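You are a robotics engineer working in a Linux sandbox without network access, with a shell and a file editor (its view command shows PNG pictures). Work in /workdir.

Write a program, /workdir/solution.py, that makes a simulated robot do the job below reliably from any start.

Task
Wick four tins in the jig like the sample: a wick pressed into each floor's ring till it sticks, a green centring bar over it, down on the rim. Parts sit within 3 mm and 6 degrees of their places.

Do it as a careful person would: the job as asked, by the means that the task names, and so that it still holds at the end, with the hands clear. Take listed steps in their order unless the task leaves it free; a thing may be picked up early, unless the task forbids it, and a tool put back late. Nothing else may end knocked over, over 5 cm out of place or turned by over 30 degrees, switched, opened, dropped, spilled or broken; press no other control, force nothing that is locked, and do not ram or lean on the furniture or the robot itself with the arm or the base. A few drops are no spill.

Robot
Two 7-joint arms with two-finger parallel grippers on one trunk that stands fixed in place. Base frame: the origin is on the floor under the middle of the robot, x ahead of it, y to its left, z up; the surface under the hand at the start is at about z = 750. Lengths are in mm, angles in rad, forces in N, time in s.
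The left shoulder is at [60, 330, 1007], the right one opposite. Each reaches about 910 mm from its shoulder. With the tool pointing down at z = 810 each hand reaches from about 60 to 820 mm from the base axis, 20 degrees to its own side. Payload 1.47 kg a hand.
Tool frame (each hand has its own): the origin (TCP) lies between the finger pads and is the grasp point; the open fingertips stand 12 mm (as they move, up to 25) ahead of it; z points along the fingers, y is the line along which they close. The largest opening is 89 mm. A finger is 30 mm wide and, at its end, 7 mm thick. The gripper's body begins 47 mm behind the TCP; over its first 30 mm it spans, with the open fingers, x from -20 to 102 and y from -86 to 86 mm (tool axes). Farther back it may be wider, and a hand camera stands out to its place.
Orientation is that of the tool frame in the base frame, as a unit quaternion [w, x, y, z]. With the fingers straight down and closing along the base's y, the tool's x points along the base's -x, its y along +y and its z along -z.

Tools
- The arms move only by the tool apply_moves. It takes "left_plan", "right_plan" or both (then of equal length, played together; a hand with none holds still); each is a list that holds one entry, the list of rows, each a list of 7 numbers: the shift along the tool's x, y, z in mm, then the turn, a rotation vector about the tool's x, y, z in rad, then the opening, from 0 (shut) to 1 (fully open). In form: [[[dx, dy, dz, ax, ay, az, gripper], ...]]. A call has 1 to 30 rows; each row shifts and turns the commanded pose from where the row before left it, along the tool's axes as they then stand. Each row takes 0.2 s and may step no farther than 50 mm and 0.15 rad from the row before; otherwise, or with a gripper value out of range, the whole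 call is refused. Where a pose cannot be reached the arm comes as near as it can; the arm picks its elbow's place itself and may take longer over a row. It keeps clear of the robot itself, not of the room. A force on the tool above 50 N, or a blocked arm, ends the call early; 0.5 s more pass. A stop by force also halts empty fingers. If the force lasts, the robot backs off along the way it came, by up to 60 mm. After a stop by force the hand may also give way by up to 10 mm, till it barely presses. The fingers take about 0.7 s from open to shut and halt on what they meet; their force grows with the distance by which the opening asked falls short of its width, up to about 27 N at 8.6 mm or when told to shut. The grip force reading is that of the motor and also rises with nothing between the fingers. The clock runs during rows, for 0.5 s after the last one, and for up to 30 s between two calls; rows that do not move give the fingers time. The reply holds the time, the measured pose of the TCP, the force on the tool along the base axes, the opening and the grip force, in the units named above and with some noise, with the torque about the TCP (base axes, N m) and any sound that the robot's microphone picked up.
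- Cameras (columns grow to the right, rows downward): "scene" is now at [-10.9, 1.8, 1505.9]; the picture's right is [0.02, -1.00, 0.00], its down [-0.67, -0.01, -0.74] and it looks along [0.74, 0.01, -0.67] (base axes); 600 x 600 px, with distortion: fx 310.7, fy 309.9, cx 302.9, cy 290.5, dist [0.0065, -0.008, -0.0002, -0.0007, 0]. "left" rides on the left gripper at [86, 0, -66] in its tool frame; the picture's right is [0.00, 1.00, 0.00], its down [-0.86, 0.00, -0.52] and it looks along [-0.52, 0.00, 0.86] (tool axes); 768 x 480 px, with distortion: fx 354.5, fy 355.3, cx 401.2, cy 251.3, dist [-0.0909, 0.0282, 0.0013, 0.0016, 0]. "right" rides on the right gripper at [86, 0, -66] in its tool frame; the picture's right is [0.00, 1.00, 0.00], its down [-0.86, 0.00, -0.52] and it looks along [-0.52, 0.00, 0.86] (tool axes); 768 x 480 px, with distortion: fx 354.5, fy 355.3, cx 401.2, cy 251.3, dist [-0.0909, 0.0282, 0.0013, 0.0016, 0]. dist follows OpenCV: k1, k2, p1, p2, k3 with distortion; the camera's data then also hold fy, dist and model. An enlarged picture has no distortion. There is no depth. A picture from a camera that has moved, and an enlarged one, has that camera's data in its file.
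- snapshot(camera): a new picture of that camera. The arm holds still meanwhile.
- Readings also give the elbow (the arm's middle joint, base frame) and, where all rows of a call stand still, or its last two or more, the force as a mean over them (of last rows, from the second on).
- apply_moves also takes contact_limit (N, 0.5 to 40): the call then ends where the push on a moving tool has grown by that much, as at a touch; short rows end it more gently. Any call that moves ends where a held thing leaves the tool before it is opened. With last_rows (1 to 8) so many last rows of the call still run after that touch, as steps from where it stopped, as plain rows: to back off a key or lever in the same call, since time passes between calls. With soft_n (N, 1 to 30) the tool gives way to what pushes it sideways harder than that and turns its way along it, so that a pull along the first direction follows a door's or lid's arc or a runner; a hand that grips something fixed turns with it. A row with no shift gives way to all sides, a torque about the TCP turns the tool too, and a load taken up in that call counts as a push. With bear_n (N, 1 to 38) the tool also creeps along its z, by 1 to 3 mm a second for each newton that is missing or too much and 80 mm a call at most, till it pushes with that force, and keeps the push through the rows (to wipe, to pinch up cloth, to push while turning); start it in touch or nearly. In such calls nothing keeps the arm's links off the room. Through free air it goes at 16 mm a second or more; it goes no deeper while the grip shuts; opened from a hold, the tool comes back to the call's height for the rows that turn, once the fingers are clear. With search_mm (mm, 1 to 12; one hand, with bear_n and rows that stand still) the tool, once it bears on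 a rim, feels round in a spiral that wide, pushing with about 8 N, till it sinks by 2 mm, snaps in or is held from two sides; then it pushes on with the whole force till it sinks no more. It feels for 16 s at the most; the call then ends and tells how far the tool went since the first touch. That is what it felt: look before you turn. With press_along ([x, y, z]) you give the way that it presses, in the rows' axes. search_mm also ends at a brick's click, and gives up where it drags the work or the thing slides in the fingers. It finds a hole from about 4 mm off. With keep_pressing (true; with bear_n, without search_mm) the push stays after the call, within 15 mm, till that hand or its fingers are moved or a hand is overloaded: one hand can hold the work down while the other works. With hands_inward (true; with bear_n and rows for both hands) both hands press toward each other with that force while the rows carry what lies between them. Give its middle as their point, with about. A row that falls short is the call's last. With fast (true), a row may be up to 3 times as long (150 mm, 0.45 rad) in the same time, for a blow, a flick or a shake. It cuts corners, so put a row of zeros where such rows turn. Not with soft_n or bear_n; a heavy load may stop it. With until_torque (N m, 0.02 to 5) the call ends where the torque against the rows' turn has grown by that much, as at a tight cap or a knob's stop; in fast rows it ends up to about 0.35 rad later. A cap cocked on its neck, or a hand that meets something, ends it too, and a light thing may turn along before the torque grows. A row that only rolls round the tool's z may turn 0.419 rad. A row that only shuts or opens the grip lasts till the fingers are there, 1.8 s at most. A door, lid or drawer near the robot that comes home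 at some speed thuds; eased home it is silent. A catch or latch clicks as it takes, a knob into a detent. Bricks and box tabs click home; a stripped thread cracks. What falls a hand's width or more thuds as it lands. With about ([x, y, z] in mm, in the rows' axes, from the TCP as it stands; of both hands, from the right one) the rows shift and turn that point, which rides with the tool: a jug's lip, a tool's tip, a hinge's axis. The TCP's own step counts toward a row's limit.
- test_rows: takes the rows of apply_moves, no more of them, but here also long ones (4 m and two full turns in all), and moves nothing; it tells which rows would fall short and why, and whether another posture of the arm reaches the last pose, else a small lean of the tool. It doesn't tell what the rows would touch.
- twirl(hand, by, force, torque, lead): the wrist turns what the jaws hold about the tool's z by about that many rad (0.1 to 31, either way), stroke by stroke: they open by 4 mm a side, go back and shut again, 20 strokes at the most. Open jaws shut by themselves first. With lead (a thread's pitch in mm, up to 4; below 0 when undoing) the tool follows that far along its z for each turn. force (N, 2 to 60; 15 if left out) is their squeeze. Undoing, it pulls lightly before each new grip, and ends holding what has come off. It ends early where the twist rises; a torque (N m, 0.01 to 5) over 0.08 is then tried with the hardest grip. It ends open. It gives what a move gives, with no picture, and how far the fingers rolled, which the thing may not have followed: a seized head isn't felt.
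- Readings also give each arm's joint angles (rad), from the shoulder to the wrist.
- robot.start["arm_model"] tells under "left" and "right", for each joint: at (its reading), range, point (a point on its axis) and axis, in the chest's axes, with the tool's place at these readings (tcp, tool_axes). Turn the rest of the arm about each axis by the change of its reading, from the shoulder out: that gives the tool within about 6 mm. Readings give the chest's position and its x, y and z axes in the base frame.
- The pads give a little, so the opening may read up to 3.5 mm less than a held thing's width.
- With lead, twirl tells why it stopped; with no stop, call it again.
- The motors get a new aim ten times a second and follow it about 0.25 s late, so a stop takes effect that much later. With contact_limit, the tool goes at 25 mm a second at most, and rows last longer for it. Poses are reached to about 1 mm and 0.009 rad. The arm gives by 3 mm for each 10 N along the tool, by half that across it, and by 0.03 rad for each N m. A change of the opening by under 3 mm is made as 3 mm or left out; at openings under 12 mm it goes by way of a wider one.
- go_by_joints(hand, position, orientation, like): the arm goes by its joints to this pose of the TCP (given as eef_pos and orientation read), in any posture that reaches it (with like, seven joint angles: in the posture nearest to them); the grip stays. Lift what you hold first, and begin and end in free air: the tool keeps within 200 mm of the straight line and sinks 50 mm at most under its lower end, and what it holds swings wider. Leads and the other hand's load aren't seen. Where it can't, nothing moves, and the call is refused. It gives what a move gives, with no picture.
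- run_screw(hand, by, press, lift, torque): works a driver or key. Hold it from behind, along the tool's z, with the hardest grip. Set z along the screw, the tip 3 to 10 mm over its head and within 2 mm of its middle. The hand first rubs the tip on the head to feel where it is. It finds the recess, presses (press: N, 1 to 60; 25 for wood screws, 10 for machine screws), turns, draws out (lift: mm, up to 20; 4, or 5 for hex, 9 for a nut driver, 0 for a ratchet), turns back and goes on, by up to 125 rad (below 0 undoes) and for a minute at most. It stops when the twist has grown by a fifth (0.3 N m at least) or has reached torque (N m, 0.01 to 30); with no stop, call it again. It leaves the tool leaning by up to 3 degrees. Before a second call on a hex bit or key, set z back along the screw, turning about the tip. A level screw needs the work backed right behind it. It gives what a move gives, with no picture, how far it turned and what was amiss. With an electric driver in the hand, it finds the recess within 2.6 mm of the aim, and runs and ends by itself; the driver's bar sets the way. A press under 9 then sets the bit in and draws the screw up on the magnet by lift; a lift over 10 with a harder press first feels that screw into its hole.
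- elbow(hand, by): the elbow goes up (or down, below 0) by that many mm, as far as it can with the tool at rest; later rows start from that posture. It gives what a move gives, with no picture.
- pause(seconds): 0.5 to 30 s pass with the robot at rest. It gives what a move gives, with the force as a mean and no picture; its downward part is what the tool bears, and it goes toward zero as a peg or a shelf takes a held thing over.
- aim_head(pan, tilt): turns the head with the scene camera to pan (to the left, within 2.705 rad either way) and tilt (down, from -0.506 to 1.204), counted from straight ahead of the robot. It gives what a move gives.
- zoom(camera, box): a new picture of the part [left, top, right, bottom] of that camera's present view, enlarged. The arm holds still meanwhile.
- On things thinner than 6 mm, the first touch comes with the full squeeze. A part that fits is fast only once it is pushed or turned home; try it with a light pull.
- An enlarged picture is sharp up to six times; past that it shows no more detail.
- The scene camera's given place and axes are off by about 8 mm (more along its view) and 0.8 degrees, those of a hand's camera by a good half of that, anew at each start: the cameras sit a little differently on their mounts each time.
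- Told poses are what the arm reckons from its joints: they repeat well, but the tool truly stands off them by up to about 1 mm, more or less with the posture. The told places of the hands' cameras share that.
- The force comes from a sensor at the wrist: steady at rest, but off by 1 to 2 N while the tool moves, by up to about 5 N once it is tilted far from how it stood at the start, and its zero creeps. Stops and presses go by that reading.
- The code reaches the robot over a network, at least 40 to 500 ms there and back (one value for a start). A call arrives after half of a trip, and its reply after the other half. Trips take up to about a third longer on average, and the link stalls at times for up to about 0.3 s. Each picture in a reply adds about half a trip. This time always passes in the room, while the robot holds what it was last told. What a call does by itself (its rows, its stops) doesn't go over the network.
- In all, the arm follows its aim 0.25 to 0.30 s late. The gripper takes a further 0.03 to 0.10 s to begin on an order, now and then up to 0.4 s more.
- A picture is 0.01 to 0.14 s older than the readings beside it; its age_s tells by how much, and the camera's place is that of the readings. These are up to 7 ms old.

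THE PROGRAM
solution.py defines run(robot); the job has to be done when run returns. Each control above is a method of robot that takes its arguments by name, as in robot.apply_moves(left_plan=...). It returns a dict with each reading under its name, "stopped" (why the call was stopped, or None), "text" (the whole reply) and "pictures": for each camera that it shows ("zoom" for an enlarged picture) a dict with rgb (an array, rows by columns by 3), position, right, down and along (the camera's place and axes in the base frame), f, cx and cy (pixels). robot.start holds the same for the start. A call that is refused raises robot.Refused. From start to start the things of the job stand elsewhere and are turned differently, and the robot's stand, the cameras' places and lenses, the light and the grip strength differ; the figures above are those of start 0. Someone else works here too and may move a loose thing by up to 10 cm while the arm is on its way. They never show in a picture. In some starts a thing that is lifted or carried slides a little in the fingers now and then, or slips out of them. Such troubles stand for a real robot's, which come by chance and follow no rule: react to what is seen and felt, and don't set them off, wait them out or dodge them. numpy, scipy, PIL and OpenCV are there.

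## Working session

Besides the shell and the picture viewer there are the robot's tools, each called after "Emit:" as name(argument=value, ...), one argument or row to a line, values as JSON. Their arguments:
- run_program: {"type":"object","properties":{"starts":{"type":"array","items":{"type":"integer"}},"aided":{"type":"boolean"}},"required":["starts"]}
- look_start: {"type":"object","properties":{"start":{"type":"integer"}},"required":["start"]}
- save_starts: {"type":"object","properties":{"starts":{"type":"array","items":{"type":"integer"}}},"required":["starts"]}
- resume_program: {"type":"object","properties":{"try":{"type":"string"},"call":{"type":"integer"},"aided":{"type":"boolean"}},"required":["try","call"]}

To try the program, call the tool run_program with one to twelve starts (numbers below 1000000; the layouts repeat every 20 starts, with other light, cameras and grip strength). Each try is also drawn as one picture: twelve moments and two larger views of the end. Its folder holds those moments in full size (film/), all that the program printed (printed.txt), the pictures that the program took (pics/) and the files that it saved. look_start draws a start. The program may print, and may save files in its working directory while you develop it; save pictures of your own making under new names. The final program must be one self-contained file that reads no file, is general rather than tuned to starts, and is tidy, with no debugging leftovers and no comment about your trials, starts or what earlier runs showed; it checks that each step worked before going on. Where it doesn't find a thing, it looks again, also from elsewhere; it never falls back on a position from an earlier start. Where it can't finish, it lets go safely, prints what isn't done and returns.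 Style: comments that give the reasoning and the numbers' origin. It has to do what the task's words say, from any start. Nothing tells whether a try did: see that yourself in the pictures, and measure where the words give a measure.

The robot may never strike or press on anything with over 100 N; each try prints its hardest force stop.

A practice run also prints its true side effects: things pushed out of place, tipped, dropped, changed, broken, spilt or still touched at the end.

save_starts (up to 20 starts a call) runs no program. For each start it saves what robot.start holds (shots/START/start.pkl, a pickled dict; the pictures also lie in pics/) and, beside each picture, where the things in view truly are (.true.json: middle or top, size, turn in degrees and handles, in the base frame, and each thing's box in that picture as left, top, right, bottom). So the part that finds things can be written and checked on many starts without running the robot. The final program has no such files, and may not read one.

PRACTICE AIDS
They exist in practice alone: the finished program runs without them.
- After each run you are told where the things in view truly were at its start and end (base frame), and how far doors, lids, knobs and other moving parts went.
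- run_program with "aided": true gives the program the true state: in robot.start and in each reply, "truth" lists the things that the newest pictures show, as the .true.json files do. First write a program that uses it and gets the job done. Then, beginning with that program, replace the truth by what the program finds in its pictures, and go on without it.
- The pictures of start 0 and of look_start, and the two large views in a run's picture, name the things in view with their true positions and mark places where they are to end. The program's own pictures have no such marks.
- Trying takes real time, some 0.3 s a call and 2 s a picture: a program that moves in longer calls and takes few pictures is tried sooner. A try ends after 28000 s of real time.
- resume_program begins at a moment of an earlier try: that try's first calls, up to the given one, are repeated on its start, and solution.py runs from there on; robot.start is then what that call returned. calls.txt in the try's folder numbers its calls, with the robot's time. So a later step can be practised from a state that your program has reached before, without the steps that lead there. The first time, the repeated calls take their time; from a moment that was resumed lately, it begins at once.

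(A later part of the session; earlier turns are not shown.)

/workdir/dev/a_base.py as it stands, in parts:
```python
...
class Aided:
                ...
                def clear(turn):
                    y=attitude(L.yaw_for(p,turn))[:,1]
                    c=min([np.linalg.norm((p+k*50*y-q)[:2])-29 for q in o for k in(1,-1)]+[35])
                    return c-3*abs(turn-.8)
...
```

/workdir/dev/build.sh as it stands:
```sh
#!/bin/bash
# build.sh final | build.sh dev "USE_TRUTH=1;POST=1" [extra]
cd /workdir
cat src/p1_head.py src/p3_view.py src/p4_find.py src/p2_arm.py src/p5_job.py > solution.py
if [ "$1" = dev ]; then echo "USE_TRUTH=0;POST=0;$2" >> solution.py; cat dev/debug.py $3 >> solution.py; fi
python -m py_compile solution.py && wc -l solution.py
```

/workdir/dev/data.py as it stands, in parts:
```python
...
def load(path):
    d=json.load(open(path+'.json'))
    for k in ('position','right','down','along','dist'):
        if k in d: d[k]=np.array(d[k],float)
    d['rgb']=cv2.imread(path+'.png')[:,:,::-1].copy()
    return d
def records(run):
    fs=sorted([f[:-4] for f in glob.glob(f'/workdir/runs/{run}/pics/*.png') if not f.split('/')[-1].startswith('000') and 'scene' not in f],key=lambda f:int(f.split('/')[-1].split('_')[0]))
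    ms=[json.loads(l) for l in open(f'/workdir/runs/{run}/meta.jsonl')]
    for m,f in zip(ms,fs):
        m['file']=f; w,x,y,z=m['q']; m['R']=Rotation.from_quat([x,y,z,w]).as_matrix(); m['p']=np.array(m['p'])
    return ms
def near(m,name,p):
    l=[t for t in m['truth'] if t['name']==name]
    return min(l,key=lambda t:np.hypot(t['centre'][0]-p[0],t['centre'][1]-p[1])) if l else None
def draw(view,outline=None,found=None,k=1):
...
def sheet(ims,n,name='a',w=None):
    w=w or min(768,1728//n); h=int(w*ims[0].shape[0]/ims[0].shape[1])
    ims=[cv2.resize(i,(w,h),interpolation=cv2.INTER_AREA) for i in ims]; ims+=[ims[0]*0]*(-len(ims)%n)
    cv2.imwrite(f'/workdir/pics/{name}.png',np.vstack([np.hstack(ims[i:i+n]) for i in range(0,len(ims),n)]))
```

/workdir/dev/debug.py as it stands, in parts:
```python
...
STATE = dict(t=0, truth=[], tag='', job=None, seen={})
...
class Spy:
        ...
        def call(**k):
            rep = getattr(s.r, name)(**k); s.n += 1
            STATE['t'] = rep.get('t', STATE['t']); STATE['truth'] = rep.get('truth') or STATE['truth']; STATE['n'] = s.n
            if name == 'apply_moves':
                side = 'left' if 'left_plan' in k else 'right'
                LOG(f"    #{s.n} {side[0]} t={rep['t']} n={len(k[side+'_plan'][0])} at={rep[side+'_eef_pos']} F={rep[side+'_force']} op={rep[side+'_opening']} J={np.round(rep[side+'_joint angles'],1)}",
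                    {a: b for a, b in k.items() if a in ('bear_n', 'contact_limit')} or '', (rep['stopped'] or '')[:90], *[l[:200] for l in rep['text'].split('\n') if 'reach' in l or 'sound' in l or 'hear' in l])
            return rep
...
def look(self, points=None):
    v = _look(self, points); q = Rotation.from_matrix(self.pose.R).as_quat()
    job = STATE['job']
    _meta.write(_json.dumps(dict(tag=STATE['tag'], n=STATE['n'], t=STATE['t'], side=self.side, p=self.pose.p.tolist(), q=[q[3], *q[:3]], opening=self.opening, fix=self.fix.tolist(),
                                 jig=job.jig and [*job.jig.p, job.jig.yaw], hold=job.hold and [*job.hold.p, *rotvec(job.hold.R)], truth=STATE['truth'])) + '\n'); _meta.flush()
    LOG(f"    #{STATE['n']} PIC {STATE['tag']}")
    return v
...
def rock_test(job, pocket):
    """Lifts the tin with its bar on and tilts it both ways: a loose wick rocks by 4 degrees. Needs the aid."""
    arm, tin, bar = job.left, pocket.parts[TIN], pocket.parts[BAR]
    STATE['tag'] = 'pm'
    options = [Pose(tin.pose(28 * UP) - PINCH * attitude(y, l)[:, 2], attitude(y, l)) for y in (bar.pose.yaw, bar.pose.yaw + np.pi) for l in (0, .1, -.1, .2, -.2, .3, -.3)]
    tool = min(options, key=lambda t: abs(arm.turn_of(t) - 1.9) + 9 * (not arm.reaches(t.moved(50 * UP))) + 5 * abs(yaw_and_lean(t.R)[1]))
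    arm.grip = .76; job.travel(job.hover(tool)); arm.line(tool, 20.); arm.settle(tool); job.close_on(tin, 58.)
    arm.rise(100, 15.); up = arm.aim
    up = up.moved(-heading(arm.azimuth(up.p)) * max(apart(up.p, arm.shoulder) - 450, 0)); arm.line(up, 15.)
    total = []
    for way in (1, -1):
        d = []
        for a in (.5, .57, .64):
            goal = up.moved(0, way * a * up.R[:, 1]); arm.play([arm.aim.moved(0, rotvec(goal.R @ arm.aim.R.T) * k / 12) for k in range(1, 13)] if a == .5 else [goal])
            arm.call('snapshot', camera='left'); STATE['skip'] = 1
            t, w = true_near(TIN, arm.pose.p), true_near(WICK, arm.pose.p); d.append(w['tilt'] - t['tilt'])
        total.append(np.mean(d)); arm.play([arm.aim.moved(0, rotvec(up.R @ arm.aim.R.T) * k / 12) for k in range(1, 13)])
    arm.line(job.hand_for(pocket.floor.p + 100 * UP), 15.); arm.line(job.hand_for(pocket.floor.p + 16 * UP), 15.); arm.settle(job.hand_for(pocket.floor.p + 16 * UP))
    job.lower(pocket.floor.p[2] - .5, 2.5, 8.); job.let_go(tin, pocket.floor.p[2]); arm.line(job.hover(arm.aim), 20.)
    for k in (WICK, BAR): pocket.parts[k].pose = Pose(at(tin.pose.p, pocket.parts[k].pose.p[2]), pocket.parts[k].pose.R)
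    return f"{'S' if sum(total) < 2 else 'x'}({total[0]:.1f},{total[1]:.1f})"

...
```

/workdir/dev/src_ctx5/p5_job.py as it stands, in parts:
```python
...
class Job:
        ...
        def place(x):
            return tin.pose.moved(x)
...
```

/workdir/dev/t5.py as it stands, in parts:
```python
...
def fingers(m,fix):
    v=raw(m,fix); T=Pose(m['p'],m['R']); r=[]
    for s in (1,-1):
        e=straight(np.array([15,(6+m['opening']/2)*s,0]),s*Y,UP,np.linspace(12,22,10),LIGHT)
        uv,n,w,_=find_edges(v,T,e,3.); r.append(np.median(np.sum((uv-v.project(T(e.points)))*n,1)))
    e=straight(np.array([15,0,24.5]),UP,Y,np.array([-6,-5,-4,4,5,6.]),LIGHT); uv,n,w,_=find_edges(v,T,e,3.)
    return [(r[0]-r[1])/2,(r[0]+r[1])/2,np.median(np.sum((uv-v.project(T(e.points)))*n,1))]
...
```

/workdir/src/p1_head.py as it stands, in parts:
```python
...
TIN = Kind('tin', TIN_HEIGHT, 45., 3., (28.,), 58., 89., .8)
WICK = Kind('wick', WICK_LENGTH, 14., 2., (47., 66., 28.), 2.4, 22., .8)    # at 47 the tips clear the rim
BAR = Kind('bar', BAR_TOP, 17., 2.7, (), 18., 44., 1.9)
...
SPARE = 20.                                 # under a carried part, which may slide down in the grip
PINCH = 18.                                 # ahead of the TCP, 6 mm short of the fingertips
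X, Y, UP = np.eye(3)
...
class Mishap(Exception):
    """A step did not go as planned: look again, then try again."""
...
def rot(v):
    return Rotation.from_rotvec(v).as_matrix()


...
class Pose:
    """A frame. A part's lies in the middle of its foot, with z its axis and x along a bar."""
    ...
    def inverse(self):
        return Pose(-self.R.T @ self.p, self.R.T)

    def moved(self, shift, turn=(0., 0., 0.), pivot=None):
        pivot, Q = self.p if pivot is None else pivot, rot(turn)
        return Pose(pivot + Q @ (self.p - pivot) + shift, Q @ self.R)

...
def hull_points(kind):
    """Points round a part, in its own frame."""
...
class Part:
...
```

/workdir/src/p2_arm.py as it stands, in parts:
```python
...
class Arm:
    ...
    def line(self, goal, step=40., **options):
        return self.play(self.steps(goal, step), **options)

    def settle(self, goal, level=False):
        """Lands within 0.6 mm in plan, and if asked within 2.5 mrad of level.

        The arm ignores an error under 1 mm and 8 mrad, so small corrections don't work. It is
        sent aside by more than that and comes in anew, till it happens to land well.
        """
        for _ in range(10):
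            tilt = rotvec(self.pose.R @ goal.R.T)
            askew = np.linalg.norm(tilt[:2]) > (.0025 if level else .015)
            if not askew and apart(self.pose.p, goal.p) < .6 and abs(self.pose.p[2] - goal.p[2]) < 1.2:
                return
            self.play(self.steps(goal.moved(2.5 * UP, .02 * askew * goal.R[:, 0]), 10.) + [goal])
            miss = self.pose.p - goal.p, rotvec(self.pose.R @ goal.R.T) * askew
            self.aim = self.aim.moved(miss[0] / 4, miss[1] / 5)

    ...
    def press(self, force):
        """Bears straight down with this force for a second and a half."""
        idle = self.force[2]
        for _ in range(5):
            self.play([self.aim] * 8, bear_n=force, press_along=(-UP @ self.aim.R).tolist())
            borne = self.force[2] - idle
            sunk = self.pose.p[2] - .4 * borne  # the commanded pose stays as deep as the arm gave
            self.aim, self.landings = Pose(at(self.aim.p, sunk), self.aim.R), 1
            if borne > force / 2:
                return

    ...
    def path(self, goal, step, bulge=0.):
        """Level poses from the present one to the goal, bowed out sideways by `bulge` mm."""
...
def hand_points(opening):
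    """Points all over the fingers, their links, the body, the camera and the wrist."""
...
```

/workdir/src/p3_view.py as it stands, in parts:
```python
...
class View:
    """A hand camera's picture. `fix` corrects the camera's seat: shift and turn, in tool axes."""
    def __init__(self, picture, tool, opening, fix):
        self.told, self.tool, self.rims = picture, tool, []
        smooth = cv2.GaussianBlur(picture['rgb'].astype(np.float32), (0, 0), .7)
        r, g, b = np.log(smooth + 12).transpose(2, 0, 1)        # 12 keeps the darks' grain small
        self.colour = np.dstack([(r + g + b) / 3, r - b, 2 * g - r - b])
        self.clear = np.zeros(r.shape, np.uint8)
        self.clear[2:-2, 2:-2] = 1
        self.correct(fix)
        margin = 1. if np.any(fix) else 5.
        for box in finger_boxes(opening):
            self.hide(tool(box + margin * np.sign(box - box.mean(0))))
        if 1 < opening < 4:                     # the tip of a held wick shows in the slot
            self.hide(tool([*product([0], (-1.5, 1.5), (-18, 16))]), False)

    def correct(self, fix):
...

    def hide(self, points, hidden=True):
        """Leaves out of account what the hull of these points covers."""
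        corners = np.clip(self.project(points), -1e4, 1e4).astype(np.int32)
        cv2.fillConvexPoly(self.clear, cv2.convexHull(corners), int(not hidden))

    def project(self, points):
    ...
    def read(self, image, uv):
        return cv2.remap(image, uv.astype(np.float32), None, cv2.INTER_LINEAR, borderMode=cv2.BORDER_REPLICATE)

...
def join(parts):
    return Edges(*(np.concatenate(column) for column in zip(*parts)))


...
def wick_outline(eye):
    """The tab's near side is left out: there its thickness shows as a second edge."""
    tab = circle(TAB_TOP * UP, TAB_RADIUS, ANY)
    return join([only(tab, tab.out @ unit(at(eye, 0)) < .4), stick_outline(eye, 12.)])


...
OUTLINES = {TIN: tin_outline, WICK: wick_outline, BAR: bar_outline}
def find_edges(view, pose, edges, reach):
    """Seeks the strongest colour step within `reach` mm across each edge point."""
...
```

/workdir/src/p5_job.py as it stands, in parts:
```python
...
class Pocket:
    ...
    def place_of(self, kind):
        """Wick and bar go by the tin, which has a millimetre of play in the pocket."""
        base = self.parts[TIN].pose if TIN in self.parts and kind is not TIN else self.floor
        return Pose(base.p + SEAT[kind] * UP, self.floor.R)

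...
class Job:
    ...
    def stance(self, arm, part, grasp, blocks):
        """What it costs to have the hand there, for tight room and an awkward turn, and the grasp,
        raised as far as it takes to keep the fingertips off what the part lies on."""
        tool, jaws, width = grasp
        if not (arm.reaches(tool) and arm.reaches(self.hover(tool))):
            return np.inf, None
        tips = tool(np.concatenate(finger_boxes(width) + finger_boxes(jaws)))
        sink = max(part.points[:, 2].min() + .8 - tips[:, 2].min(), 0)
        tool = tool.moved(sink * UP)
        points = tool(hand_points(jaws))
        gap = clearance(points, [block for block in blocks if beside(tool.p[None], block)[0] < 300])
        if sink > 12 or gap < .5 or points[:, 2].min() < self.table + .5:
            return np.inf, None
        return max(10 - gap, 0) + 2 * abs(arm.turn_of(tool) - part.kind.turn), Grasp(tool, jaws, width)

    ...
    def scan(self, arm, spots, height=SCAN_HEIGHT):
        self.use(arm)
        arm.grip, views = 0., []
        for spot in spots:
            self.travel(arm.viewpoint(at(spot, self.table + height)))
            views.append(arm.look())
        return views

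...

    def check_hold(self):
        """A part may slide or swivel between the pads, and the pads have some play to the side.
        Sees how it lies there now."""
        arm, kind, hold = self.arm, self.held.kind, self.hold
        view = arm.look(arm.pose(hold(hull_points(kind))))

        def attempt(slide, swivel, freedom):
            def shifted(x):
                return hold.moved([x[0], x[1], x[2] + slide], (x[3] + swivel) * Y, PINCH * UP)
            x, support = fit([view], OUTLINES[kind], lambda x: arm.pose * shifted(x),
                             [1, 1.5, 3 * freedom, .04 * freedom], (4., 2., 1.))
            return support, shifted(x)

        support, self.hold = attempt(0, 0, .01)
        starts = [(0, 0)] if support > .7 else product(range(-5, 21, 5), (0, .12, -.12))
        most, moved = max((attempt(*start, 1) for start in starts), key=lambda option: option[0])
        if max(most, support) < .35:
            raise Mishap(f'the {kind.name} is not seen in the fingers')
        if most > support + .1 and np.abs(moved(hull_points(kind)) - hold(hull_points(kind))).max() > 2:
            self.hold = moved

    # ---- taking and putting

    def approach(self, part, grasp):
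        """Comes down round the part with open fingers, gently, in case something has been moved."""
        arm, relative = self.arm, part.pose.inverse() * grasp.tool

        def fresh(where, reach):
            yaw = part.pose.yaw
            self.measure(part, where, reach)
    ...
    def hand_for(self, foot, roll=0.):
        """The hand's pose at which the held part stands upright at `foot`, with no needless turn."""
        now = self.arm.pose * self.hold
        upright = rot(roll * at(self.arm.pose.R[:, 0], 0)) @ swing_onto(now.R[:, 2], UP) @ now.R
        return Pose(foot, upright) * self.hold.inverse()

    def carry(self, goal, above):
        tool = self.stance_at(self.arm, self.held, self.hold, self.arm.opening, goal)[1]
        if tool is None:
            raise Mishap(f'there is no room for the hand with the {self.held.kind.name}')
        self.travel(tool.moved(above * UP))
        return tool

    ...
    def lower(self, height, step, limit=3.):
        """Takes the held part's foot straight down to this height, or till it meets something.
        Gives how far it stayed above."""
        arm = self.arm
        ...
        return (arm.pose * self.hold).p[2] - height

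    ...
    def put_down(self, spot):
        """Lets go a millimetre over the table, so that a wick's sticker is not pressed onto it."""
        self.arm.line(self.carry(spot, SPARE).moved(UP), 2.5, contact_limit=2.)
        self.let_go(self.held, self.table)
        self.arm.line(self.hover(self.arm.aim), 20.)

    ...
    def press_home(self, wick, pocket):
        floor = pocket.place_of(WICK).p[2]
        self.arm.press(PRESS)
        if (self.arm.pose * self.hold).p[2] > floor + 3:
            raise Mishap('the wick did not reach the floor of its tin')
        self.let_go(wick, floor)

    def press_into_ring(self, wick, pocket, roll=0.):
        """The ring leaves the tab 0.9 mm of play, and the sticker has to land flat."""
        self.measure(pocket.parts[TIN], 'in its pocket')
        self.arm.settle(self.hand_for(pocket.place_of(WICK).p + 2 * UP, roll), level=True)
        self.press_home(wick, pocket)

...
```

Emit:
run_program(
  starts=[8,14],
  aided=true,
)

```text
start 8: the program ran to its end; ended at 826 s after 477 calls; force stops 0; side effects: none; picture: runs/044_start8/film.png
truly, at the start (base frame, mm): wicking jig middle [515.0, 140.0, 761.0], turned -90.0 degrees; candle tin middle [451.0, 335.0, 771.0], turned -80.0 degrees; tabbed wick middle [540.0, -62.0, 796.0], turned -86.0 degrees; centring bar middle [363.0, 99.0, 758.0], turned -92.0 degrees; candle tin middle [378.0, 424.0, 771.0], turned 66.0 degrees; tabbed wick middle [542.0, -100.0, 796.0], turned -86.0 degrees; centring bar middle [456.0, -44.0, 758.0], turned 77.0 degrees; candle tin middle [483.0, 466.0, 771.0], turned -9.0 degrees; tabbed wick middle [545.0, -138.0, 796.0], turned -86.0 degrees; centring bar middle [368.0, -83.0, 758.0], turned -66.0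 degrees; candle tin middle [365.0, 229.0, 771.0], turned 23.0 degrees; tabbed wick middle [548.0, -176.0, 796.0], turned -86.0 degrees; centring bar middle [462.0, -198.0, 758.0], turned -71.0 degrees; wick plate middle [541.0, -119.0, 754.0], turned -86.0 degrees; metal sheet middle [729.0, -138.0, 751.0], turned -93.0 degrees; candle jar middle [789.0, -51.0, 798.0], turned -20.0 degrees
truly, at the end (base frame, mm): wicking jig middle [515.0, 140.0, 761.0], turned -90.0 degrees; candle tin middle [468.0, 187.0, 783.0], turned -99.0 degrees; tabbed wick middle [564.0, 187.0, 803.0], turned -132.0 degrees; centring bar middle [564.0, 186.0, 806.0], turned -90.0 degrees; candle tin middle [563.0, 92.0, 783.0], turned 20.0 degrees; tabbed wick middle [469.0, 187.0, 803.0], turned -143.0 degrees; centring bar middle [469.0, 186.0, 806.0], turned 90.0 degrees; candle tin middle [468.0, 93.0, 783.0], turned -54.0 degrees; tabbed wick middle [563.0, 93.0, 803.0], turned -147.0 degrees; centring bar middle [563.0, 93.0, 806.0], turned -90.0 degrees; candle tin middle [563.0, 187.0, 783.0], turned 23.0 degrees; tabbed wick middle [468.0, 94.0, 803.0], turned -68.0 degrees; centring bar middle [468.0, 92.0, 806.0], turned -90.0 degrees; wick plate middle [540.0, -119.0, 754.0], turned -86.0 degrees; sample board middle [695.0, 156.0, 793.0], turned -88.0 degrees; candle jar middle [789.0, -51.0, 798.0], turned -20.0 degrees
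 N b Kx(2.0,2.3) s !the fingers missed the wick
 P U+(1.2,0.8,2.0) b KS(0.0,0.0) s !the fingers missed the wick
 N b Kx(2.0,2.3) s !the fingers missed the wick
 P U+(-0.6,1.1,2.1) b KS(0.0,-0.3) s !the fingers missed the wick

start 14: the program ran to its end; ended at 643 s after 504 calls; force stops 0; side effects: none; picture: runs/044_start14/film.png
truly, at the start (base frame, mm): wicking jig middle [515.0, 140.0, 761.0], turned -90.0 degrees; candle tin middle [539.0, 349.0, 771.0], turned 141.0 degrees; tabbed wick middle [488.0, 1.0, 796.0], turned -76.0 degrees; centring bar middle [335.0, 20.0, 758.0], turned 40.0 degrees; candle tin middle [362.0, 157.0, 771.0], turned 0.0 degrees; tabbed wick middle [498.0, -36.0, 796.0], turned -76.0 degrees; centring bar middle [382.0, -44.0, 758.0], turned -11.0 degrees; candle tin middle [496.0, 503.0, 771.0], turned -163.0 degrees; tabbed wick middle [507.0, -73.0, 796.0], turned -76.0 degrees; centring bar middle [400.0, -117.0, 758.0], turned 3.0 degrees; candle tin middle [393.0, 307.0, 771.0], turned -145.0 degrees; tabbed wick middle [516.0, -110.0, 796.0], turned -76.0 degrees; centring bar middle [520.0, -184.0, 758.0], turned -28.0 degrees; wick plate middle [499.0, -55.0, 754.0], turned -76.0 degrees; sample board middle [686.0, 155.0, 793.0], turned -95.0 degrees; metal sheet middle [729.0, -138.0, 751.0], turned -93.0 degrees
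truly, at the end (base frame, mm): wicking jig middle [515.0, 139.0, 761.0], turned -90.0 degrees; candle tin middle [563.0, 92.0, 783.0], turned 106.0 degrees; tabbed wick middle [563.0, 186.0, 803.0], turned -132.0 degrees; centring bar middle [563.0, 185.0, 806.0], turned 90.0 degrees; candle tin middle [563.0, 186.0, 783.0], turned 10.0 degrees; tabbed wick middle [467.0, 186.0, 803.0], turned -132.0 degrees; centring bar middle [468.0, 90.0, 806.0], turned 90.0 degrees; candle tin middle [468.0, 91.0, 783.0], turned 144.0 degrees; tabbed wick middle [542.0, 91.0, 798.0], turned -136.0 degrees; centring bar middle [400.0, -117.0, 758.0], turned 3.0 degrees; candle tin middle [467.0, 186.0, 783.0], turned -154.0 degrees; tabbed wick middle [467.0, 90.0, 803.0], turned -57.0 degrees; centring bar middle [520.0, -184.0, 758.0], turned -28.0 degrees; wick plate middle [500.0, -55.0, 754.0], turned -76.0 degrees; sample board middle [686.0, 155.0, 793.0], turned -95.0 degrees; candle jar middle [789.0, -51.0, 798.0], turned -20.0 degrees
truly, parts that move: spray button slides from 0 (shut) to 4 (open) mm: -0 at the start, -0 to -0 on the way, -0 at the end
 N b Kx(2.3,2.0) s !the fingers missed the wick
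 P U+(0.1,0.1,2.9) b KS(0.0,0.0) s !the fingers missed the wick
 N b !the hand met something on its way to the bar
 P U+(-0.1,-0.2,1.0) b KS(0.0,0.0) s !the fingers missed the wick
```

```bash
cd /workdir; n=$(grep -n "fingers missed" runs/044_start8/log.txt | head -1 | cut -d: -f1); sed -n "$((n-9)),$((n))p" runs/044_start8/log.txt | cut -c1-200 | sed 's/J=\[[^]]*\]//'; echo; n=$(grep -n "met something" runs/044_start14/log.txt | head -1 | cut -d: -f1); sed -n "$((n-16)),$((n))p" runs/044_start14/log.txt | cut -c1-220 | sed 's/J=\[[^]]*\]//'
```

```text
    #217 l t=385.5 n=4 at=[563.0, 187.2, 877.7] F=[0.5, -0.4, -1.2] op=65.9   
STEP s
choose_grasp wick (0.2s): left [563.2 186.7 827.7] turn 1.85 lean 0.00 jaws 22.0 goal [563.2 186.7 762.7]
    #219 l t=387.3 n=1 at=[562.9, 187.0, 877.8] F=[0.3, -0.1, -1.0] op=21.5   
    #220 PIC measure wick where it was
measure wick where it was (0.0s): [wick [563.9 186.8 762.7] tilt 0.0 err [-0.1 -0.2 -2.3] truetilt 0] x=[0.63 0.05 0.  ] sup=0.93
    #221 l t=389.3 n=1 at=[563.6, 186.2, 862.5] F=[-0.3, 0.1, -0.6] op=21.5   
    #222 l t=391.8 n=2 at=[563.9, 186.4, 827.7] F=[-0.3, -0.2, -1.1] op=21.5  {'contact_limit': 5} 
    #223 l t=393.2 n=1 at=[563.9, 186.9, 827.4] F=[0.1, 0.2, -1.2] op=18.1   
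!! set_bar: the fingers missed the wick x=[0.63 0.05 0.  ] sup=0.93

    #334 l t=407.7 n=2 at=[560.5, 89.6, 830.7] F=[-5.9, 4.0, 26.7] op=2.3   
    #335 l t=408.8 n=2 at=[560.0, 89.3, 828.3] F=[-7.0, 3.7, 28.6] op=2.3   
    #336 l t=409.8 n=2 at=[559.9, 89.5, 828.3] F=[-8.2, 3.9, 32.0] op=2.3   
    #337 l t=410.8 n=2 at=[559.7, 89.5, 828.2] F=[-9.3, 5.2, 35.4] op=2.3   
    #338 l t=411.8 n=2 at=[560.0, 89.4, 828.2] F=[-9.2, 3.9, 38.0] op=2.3   
    #339 l t=412.8 n=2 at=[560.3, 89.5, 828.2] F=[-10.0, 3.8, 40.8] op=2.3   
    #340 l t=413.9 n=2 at=[560.0, 89.5, 828.0] F=[-11.8, 4.9, 43.9] op=2.3   
    #341 l t=415.9 n=1 at=[561.0, 89.8, 828.0] F=[0.3, -0.1, 0.3] op=16.1   
STEP b
    #342 l t=417.1 n=3 at=[560.6, 95.6, 854.8] F=[0.4, 0.1, 0.5] op=16.1   
choose_grasp bar (0.0s): left [ 399.  -117.2  782.9] turn 0.96 lean -0.00 jaws 44.0 goal [562.2  91.6 796.9]
    #344 l t=419.9 n=10 at=[400.9, -112.9, 858.9] F=[0.5, -0.2, 0.6] op=43.9   
    #345 PIC measure bar where it was
measure bar where it was (0.0s): [bar [ 399.  -117.   748.9] tilt 0.0 err [-1.   0.  -1.1] truetilt 0] x=[0.01 0.24 0.  ] sup=0.82
    #346 l t=420.8 n=1 at=[399.6, -114.2, 844.3] F=[0.0, -0.3, 0.4] op=43.9   
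    #347 l t=424.7 n=4 at=[398.8, -114.3, 774.3] F=[0.1, 0.6, 2.1] op=43.9  {'contact_limit': 5} stopped in row 4 (left hand): the force on the tool changed by as much as was asked; 
!! lay_bar: the hand met something on its way to the bar x=[0.01 0.24 0.  ] sup=0.82
```

```bash
cd /workdir; n=$(grep -n "#334 " runs/044_start14/log.txt | head -1 | cut -d: -f1); sed -n "$((n-24)),$((n))p" runs/044_start14/log.txt | cut -c1-200 | sed 's/J=\[[^]]*\]//'
```

```text
    #316 l t=387.1 n=1 at=[467.3, 187.0, 828.9] F=[0.1, -0.4, 0.6] op=25.5   
    #317 l t=388.4 n=3 at=[467.7, 187.0, 879.1] F=[0.1, -0.1, 0.5] op=25.5   
free_hand (0.0s): 
STEP N
choose_grasp wick (0.1s): left [506.6 -73.6 821.9] turn 2.31 lean 0.00 jaws 22.0 goal [562.5  91.7 763.9]
    #319 l t=391.3 n=11 at=[507.2, -73.5, 879.1] F=[0.7, -0.5, 0.9] op=21.6   
    #320 PIC measure wick where it was
measure wick where it was (0.0s): [wick [506.9 -73.6 756.9] tilt 0.0 err [-0.1 -0.6 -1.1] truetilt 0] x=[0.27 0.06 0.  ] sup=0.76
    #321 l t=392.3 n=1 at=[506.4, -73.8, 864.4] F=[0.1, -0.5, 1.0] op=21.6   
    #322 l t=394.6 n=3 at=[507.0, -73.9, 821.6] F=[0.1, -0.4, 0.5] op=21.6  {'contact_limit': 5} 
    #323 PIC measure wick between the fingers
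measure wick between the fingers (0.0s): [wick [507.5 -73.2 756.9] tilt 0.0 err [ 0.5 -0.2 -1.1] truetilt 0] x=[ 0.61  0.33 -0.  ] sup=0.90
    #324 l t=396.0 n=1 at=[507.1, -73.9, 821.6] F=[0.2, -0.4, 0.6] op=2.3   
    #325 l t=396.9 n=1 at=[506.9, -73.1, 836.1] F=[0.4, -0.2, 0.3] op=2.3   
    #327 l t=401.0 n=17 at=[561.4, 91.1, 888.0] F=[0.4, -0.1, 0.6] op=2.3   
    #328 PIC check_hold
check_hold (0.2s): [wick [557.5  90.  829.9] tilt 6.0 err [-0.7 -0.9  5.6] truetilt 0] x=[ 0.02  0.32 -0.48  0.02] sup=0.46
    #329 l t=402.4 n=2 at=[560.6, 91.2, 881.6] F=[0.3, -0.4, 0.9] op=2.3   
    #330 PIC measure tin in its pocket
measure tin in its pocket (0.0s): [tin [562.2  91.6 760.9] tilt 0.0 err [ 0.2 -0.4 -1.1] truetilt 0] x=[-0.36 -0.16  0.  ] sup=0.91
    #331 l t=404.6 n=7 at=[560.8, 89.7, 830.8] F=[-1.6, 2.1, 12.5] op=2.3   
    #332 l t=405.7 n=2 at=[560.8, 89.8, 830.8] F=[-2.9, 2.0, 17.3] op=2.3   
    #333 l t=406.7 n=2 at=[560.7, 89.6, 830.8] F=[-3.3, 3.1, 21.4] op=2.3   
    #334 l t=407.7 n=2 at=[560.5, 89.6, 830.7] F=[-5.9, 4.0, 26.7] op=2.3   
```

```bash
cd /workdir; cat > dev/t12.py <<'E'
import sys; sys.path.insert(0,'/workdir/dev')
from data import *
exec(''.join(open(f'/workdir/src/{n}.py').read() for n in ('p1_head','p3_view')))
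np.set_printoptions(precision=1,suppress=True)
ims=[]
for run in sys.argv[1:]:
    for m in records(run):
        if m['tag']=='check_hold' and m['opening']<6:
            pic=load(m['file']); tool=Pose(m['p'],m['R']); v=View(pic,tool,m['opening'],np.array(m['fix']))
            pose=tool*Pose(m['hold'][:3],rot(m['hold'][3:]))
            e=wick_outline(pose.inverse()(v.origin)); v.rgb=pic['rgb']
            u=v.project(pose.p); im=draw(v,[pose(e.points)],find_edges(v,pose,e,1.5),k=2)
            x,y=int(u[0]*2),int(u[1]*2); im=np.pad(im,((200,200),(200,200),(0,0)))[y+200-100:y+200+170,x+200-100:x+200+100]
            ims.append(im)
sheet(ims[:24],8,w=200)
E
python dev/t12.py 042_start0 042_start15 044_start14 044_start8 043_start14 043_start8
```

```text
Traceback (most recent call last):
  File "/workdir/dev/t12.py", line 15, in <module>
    sheet(ims[:24],8,w=200)
    ~~~~~^^^^^^^^^^^^^^^^^^
  File "/workdir/dev/data.py", line 30, in sheet
    ims=[cv2.resize(i,(w,h),interpolation=cv2.INTER_AREA) for i in ims]; ims+=[ims[0]*0]*(-len(ims)%n)
         ~~~~~~~~~~^^^^^^^^^^^^^^^^^^^^^^^^^^^^^^^^^^^^^^
cv2.error: OpenCV(4.12.0) /io/opencv/modules/imgproc/src/resize.cpp:4208: error: (-215:Assertion failed) !ssize.empty() in function 'resize'
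```

View /workdir/pics/a.png

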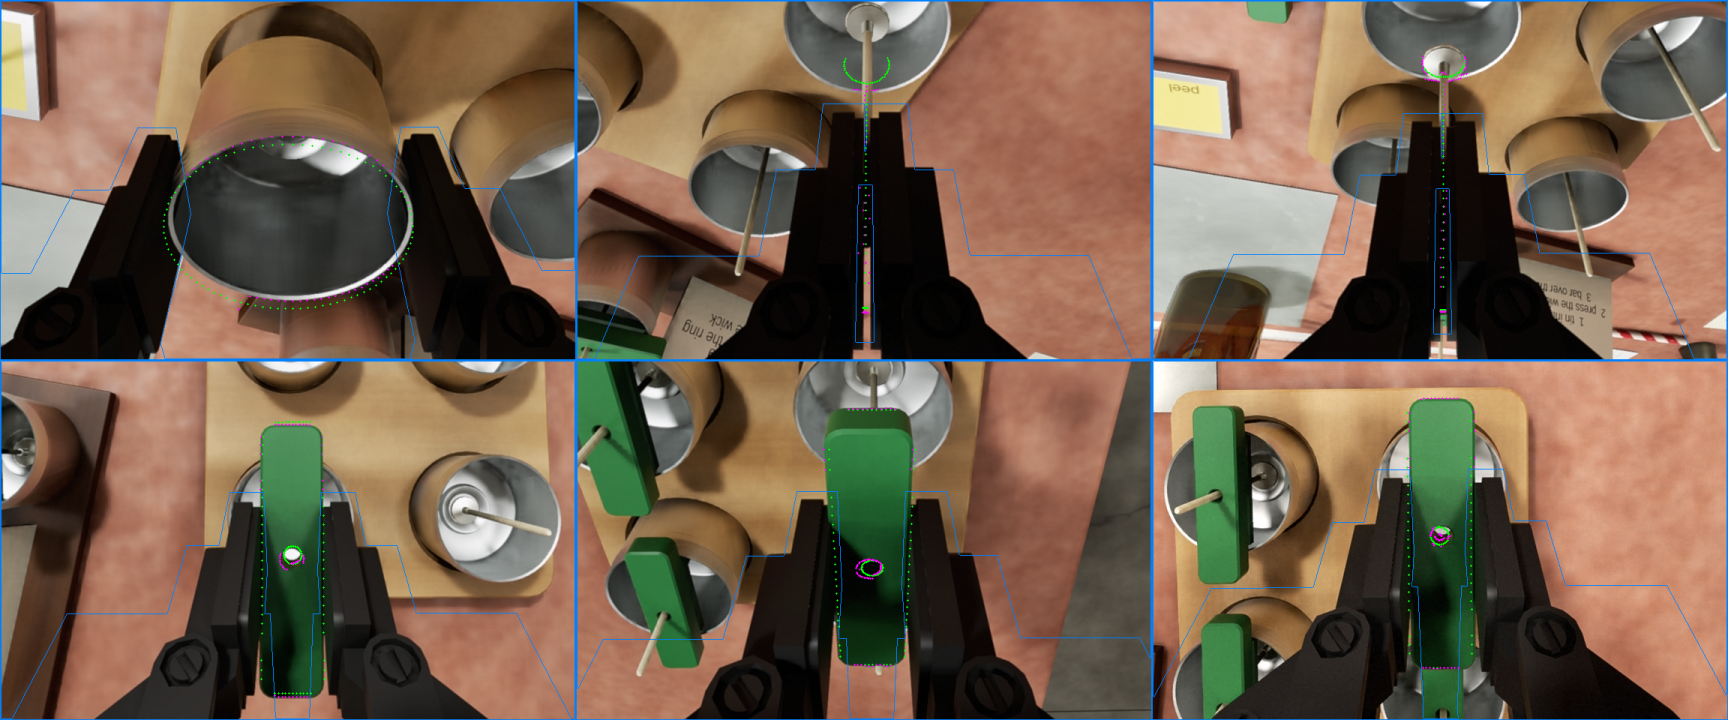

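```bash
cd /workdir; python - <<'E'
s=open('dev/data.py').read()
s=s.replace('''    for m,f in zip(ms,fs):
        m['file']=f; w,x,y,z=m['q']; m['R']=Rotation.from_quat([x,y,z,w]).as_matrix(); m['p']=np.array(m['p'])
    return ms''','''    it=iter(fs)
    for m in ms:
        w,x,y,z=m['q']; m['R']=Rotation.from_quat([x,y,z,w]).as_matrix(); m['p']=np.array(m['p'])
        for f in it:
            if np.linalg.norm(np.array(json.load(open(f+'.json'))['position'])-m['p']-m['R']@[86,0,-66])<12: m['file']=f; break
    return [m for m in ms if 'file' in m]''')
open('dev/data.py','w').write(s)
s=open('dev/debug.py').read()
s=s.replace("arm.call('snapshot', camera='left'); STATE['skip'] = 1","arm.look()")
open('dev/debug.py','w').write(s)
E
python dev/t12.py 042_start0 042_start15 044_start14 044_start8 043_start14 043_start8
```

```text
(no output)
```

View /workdir/pics/a.png

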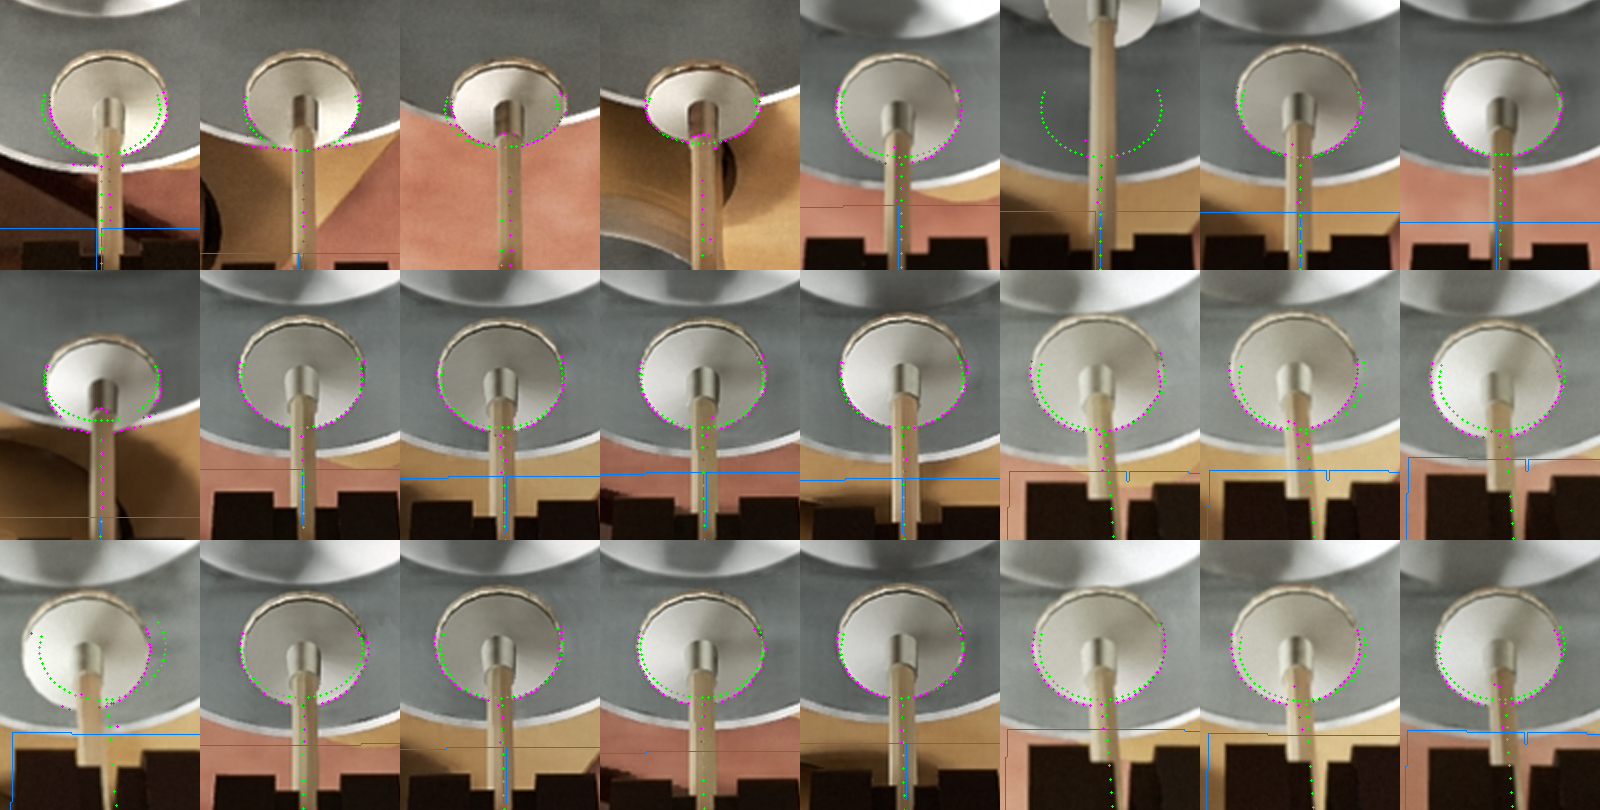

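```bash
cd /workdir; python - <<'E'
def sub(f,a,b,n=1):
    s=open(f).read(); assert s.count(a)>=1,(f,a); open(f,'w').write(s.replace(a,b,n))
v='src/p3_view.py'; j='src/p5_job.py'
sub(v,'''        if 1 < opening < 4:                     # the tip of a held wick shows in the slot
            self.hide(tool([*product([0], (-1.5, 1.5), (-18, 16))]), False)
''','')
sub(v,"def hide(self, points, hidden=True):","def hide(self, points):")
sub(v,"cv2.convexHull(corners), int(not hidden))","cv2.convexHull(corners), 0)")
s=open(j).read(); a=s.index("    def check_hold"); b=s.index("    # ---- taking and putting")
s=s[:a]+'''    def check_hold(self):
        """Sees how the part lies in the fingers now. The pads have some play to the side, and it
        may have slid down. A swivel looks much like a slide, so it has to fit clearly better."""
        arm, kind, hold = self.arm, self.held.kind, self.hold
        view, down = arm.look(arm.pose(hold(hull_points(kind)))), -UP @ arm.pose.R

        def attempt(slide, swivel, spread):
            def shifted(x):
                return hold.moved(x[0] * Y + (x[1] + slide) * down, (x[2] + swivel) * Y, PINCH * UP)
            x, support = fit([view], OUTLINES[kind], lambda x: arm.pose * shifted(x), [1.5, 3, spread], (4., 2., 1.))
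            return support - .15 * (spread > .01), shifted(x)

        options = [attempt(0, 0, 1e-4)]
        if options[0][0] < .7:
            options += [attempt(slide, *swivel) for slide in range(0, 21, 5)
                        for swivel in ((0, 1e-4), (.1, .04), (-.1, .04))]
        support, self.hold = max(options, key=lambda option: option[0])
        if support < .3:
            raise Mishap(f'the {kind.name} is not seen in the fingers')

'''+s[b:]
open(j,'w').write(s)
E
cat > dev/t13.py <<'E'
import sys; sys.path.insert(0,'/workdir/dev')
from data import *
exec(''.join(open(f'/workdir/src/{n}.py').read() for n in ('p1_head','p3_view','p4_find','p2_arm','p5_job')))
np.set_printoptions(precision=1,suppress=True)
_fit=fit; S=[]
def fit(*a): r=_fit(*a); S.append(r[1]); return r
class O: pass
out={}
for run in sys.argv[1:]:
    for m in records(run):
        if m['tag']=='check_hold':
            tool=Pose(m['p'],m['R']); v=View(load(m['file']),tool,m['opening'],np.array(m['fix']))
            kind=WICK if m['opening']<6 else BAR if m['opening']<30 else TIN
            j=O(); j.arm=O(); j.arm.pose=tool; j.arm.look=lambda p:v; j.held=Part(kind,None); h=j.hold=Pose(m['hold'][:3],rot(m['hold'][3:])); S.clear()
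            try: Job.check_hold(j)
            except Mishap: print('MISHAP',run,m['n'])
            now=Part(kind,tool*j.hold); t=near(m,{'tin':'candle tin','wick':'tabbed wick','bar':'centring bar'}[kind.name],now.middle)
            ts=[t for t in m['truth'] if t['name']==t['name'] and 'centre' in t and kind.name in t['name']]; t=min(ts,key=lambda t:np.linalg.norm(now.middle-t['centre']))
            e=now.middle-t['centre']+(772-m['jig'][2])*UP
            d=tool.R@(j.hold.p-h.p)
            out.setdefault(kind.name,[]).append(f"{S[0]:.2f}/{d[2]:.1f}/e{e[2]:.1f}"+(f"<{run}#{m['n']} t{np.degrees(now.pose.tilt):.0f}/{t['tilt']} {max(S):.2f}>" if now.pose.tilt>.02 or t['tilt']>1 or abs(d[2])>1.6 else ''))
for k in out: print(k,' '.join(out[k]))
E
python dev/t13.py 042_start0 042_start15 044_start14 044_start8 043_start14 043_start8
```

```text
tin 0.92/-0.3/e-0.0 0.81/0.4/e0.2 0.98/0.3/e-0.3 0.76/-0.5/e-0.2 0.83/0.2/e0.3 0.74/0.2/e-0.2 0.95/-2.2/e-0.2<042_start15#164 t0/0 0.95> 0.73/0.2/e0.2 0.87/0.2/e-0.5 0.76/-0.2/e-0.6 0.92/0.7/e0.5 0.75/0.2/e-0.0 0.80/0.0/e0.1 0.85/0.1/e0.6 0.99/0.5/e1.0 0.83/0.5/e0.0 0.83/0.4/e-0.0 0.78/0.1/e0.4 0.99/0.7/e0.5 0.75/0.7/e0.3 0.68/-0.5/e-0.9 0.85/-0.2/e0.1 1.00/0.2/e0.4 0.82/1.2/e0.4
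wick 0.93/0.2/e0.3 0.73/-0.0/e-0.9 0.84/-0.1/e0.2 0.75/-0.0/e0.3 0.80/1.3/e0.8 0.27/-23.2/e-11.7<042_start15#224 t0/6 0.85> 0.69/-0.3/e-0.0 0.93/0.3/e0.6 0.77/2.2/e1.4<042_start15#438 t0/0 0.77> 0.77/0.2/e0.4 0.82/0.8/e0.9 0.70/0.6/e1.0 0.83/0.0/e0.0 0.77/0.5/e0.4 0.83/-0.1/e0.5 0.87/1.5/e1.8 0.90/1.8/e1.4<044_start8#399 t0/0 0.90> 0.80/1.5/e0.8 0.80/0.4/e0.4 0.84/1.2/e1.1 0.81/0.0/e-0.1 0.72/1.1/e1.5 0.85/0.5/e0.4 0.90/1.1/e1.4 0.93/-0.2/e-0.1
bar 0.74/1.4/e2.0 0.87/0.1/e0.8 0.80/0.3/e0.7 0.75/0.1/e-0.3 0.59/1.9/e1.8<042_start15#490 t0/0 0.59> 0.82/-0.2/e-0.8 0.74/-0.2/e0.1 0.66/-0.3/e-0.8 0.98/-0.4/e-0.1 0.77/0.0/e-0.5 0.86/0.6/e0.7 0.88/0.2/e0.6 0.50/-1.5/e-1.7 0.80/0.2/e-0.4 0.74/-0.5/e-0.2 0.86/0.0/e-0.6 0.89/0.7/e0.3 0.84/-0.4/e-1.0 0.90/-0.1/e-0.3 0.76/-0.4/e0.1 0.79/0.1/e0.1 0.96/0.6/e0.3 0.78/-0.2/e-0.3 0.77/-0.3/e0.0 0.89/-0.1/e-0.5 0.64/-0.8/e-0.6 0.80/0.3/e0.2
```

```bash
cd /workdir; python - <<'E'
def sub(f,a,b,n=1):
    s=open(f).read(); assert s.count(a)>=1,(f,a); open(f,'w').write(s.replace(a,b,n))
j='src/p5_job.py'; a='src/p2_arm.py'
sub(j,'''            return support - .15 * (spread > .01), shifted(x)
''','''            x[1] *= x[1] + slide > 1.5          # less than that is noise
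            return support - .15 * (spread > .01), shifted(x)
''')
sub(j,"        points = tool(hand_points(jaws))\n","        points = tool(np.concatenate([hand_points(jaws), hand_points(width)]))\n")
sub(j,'''        """Lets go a millimetre over the table, so that a wick's sticker is not pressed onto it."""
        self.arm.line(self.carry(spot, SPARE).moved(UP), 2.5, contact_limit=2.)
''','''        """Feels for the table, as the part may have slid in the fingers."""
        self.arm.line(self.carry(spot, SPARE).moved(-15 * UP), 1.5, contact_limit=3.)
''')
sub(j,'''        if (self.arm.pose * self.hold).p[2] > floor + 3:
            raise Mishap('the wick did not reach the floor of its tin')
''','''        if abs((self.arm.pose * self.hold).p[2] - floor) > 3:
            raise Mishap('the wick does not bear on the floor of its tin')
''')
sub(j,'''        self.arm.settle(self.hand_for(pocket.place_of(WICK).p + 2 * UP, roll), level=True)
''','''        place = pocket.place_of(WICK).p
        if self.lower(place[2] + 4, 2.5) > 2.5:
            raise Mishap('the wick meets something in its tin')
        self.arm.settle(self.hand_for(place + 2 * UP, roll), level=True)
''')
sub(a,'''        for _ in range(10):
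            tilt =''','''        idle = self.force[2]
        for _ in range(10):
            if self.force[2] > idle + 2.5:      # it touches: stay higher
                goal = goal.moved(2 * UP)
            tilt =''')
E
grep -n "lru_cache" src/*.py; dev/build.sh dev "PLANS=['NbsK','PUbKsK','PUbsK','PUbKsK']" dev/x6.py
```

```text
src/p1_head.py:9:from functools import cached_property, lru_cache
src/p1_head.py:126:@lru_cache
src/p1_head.py:136:@lru_cache
src/p2_arm.py:206:@lru_cache
1676 solution.py
```

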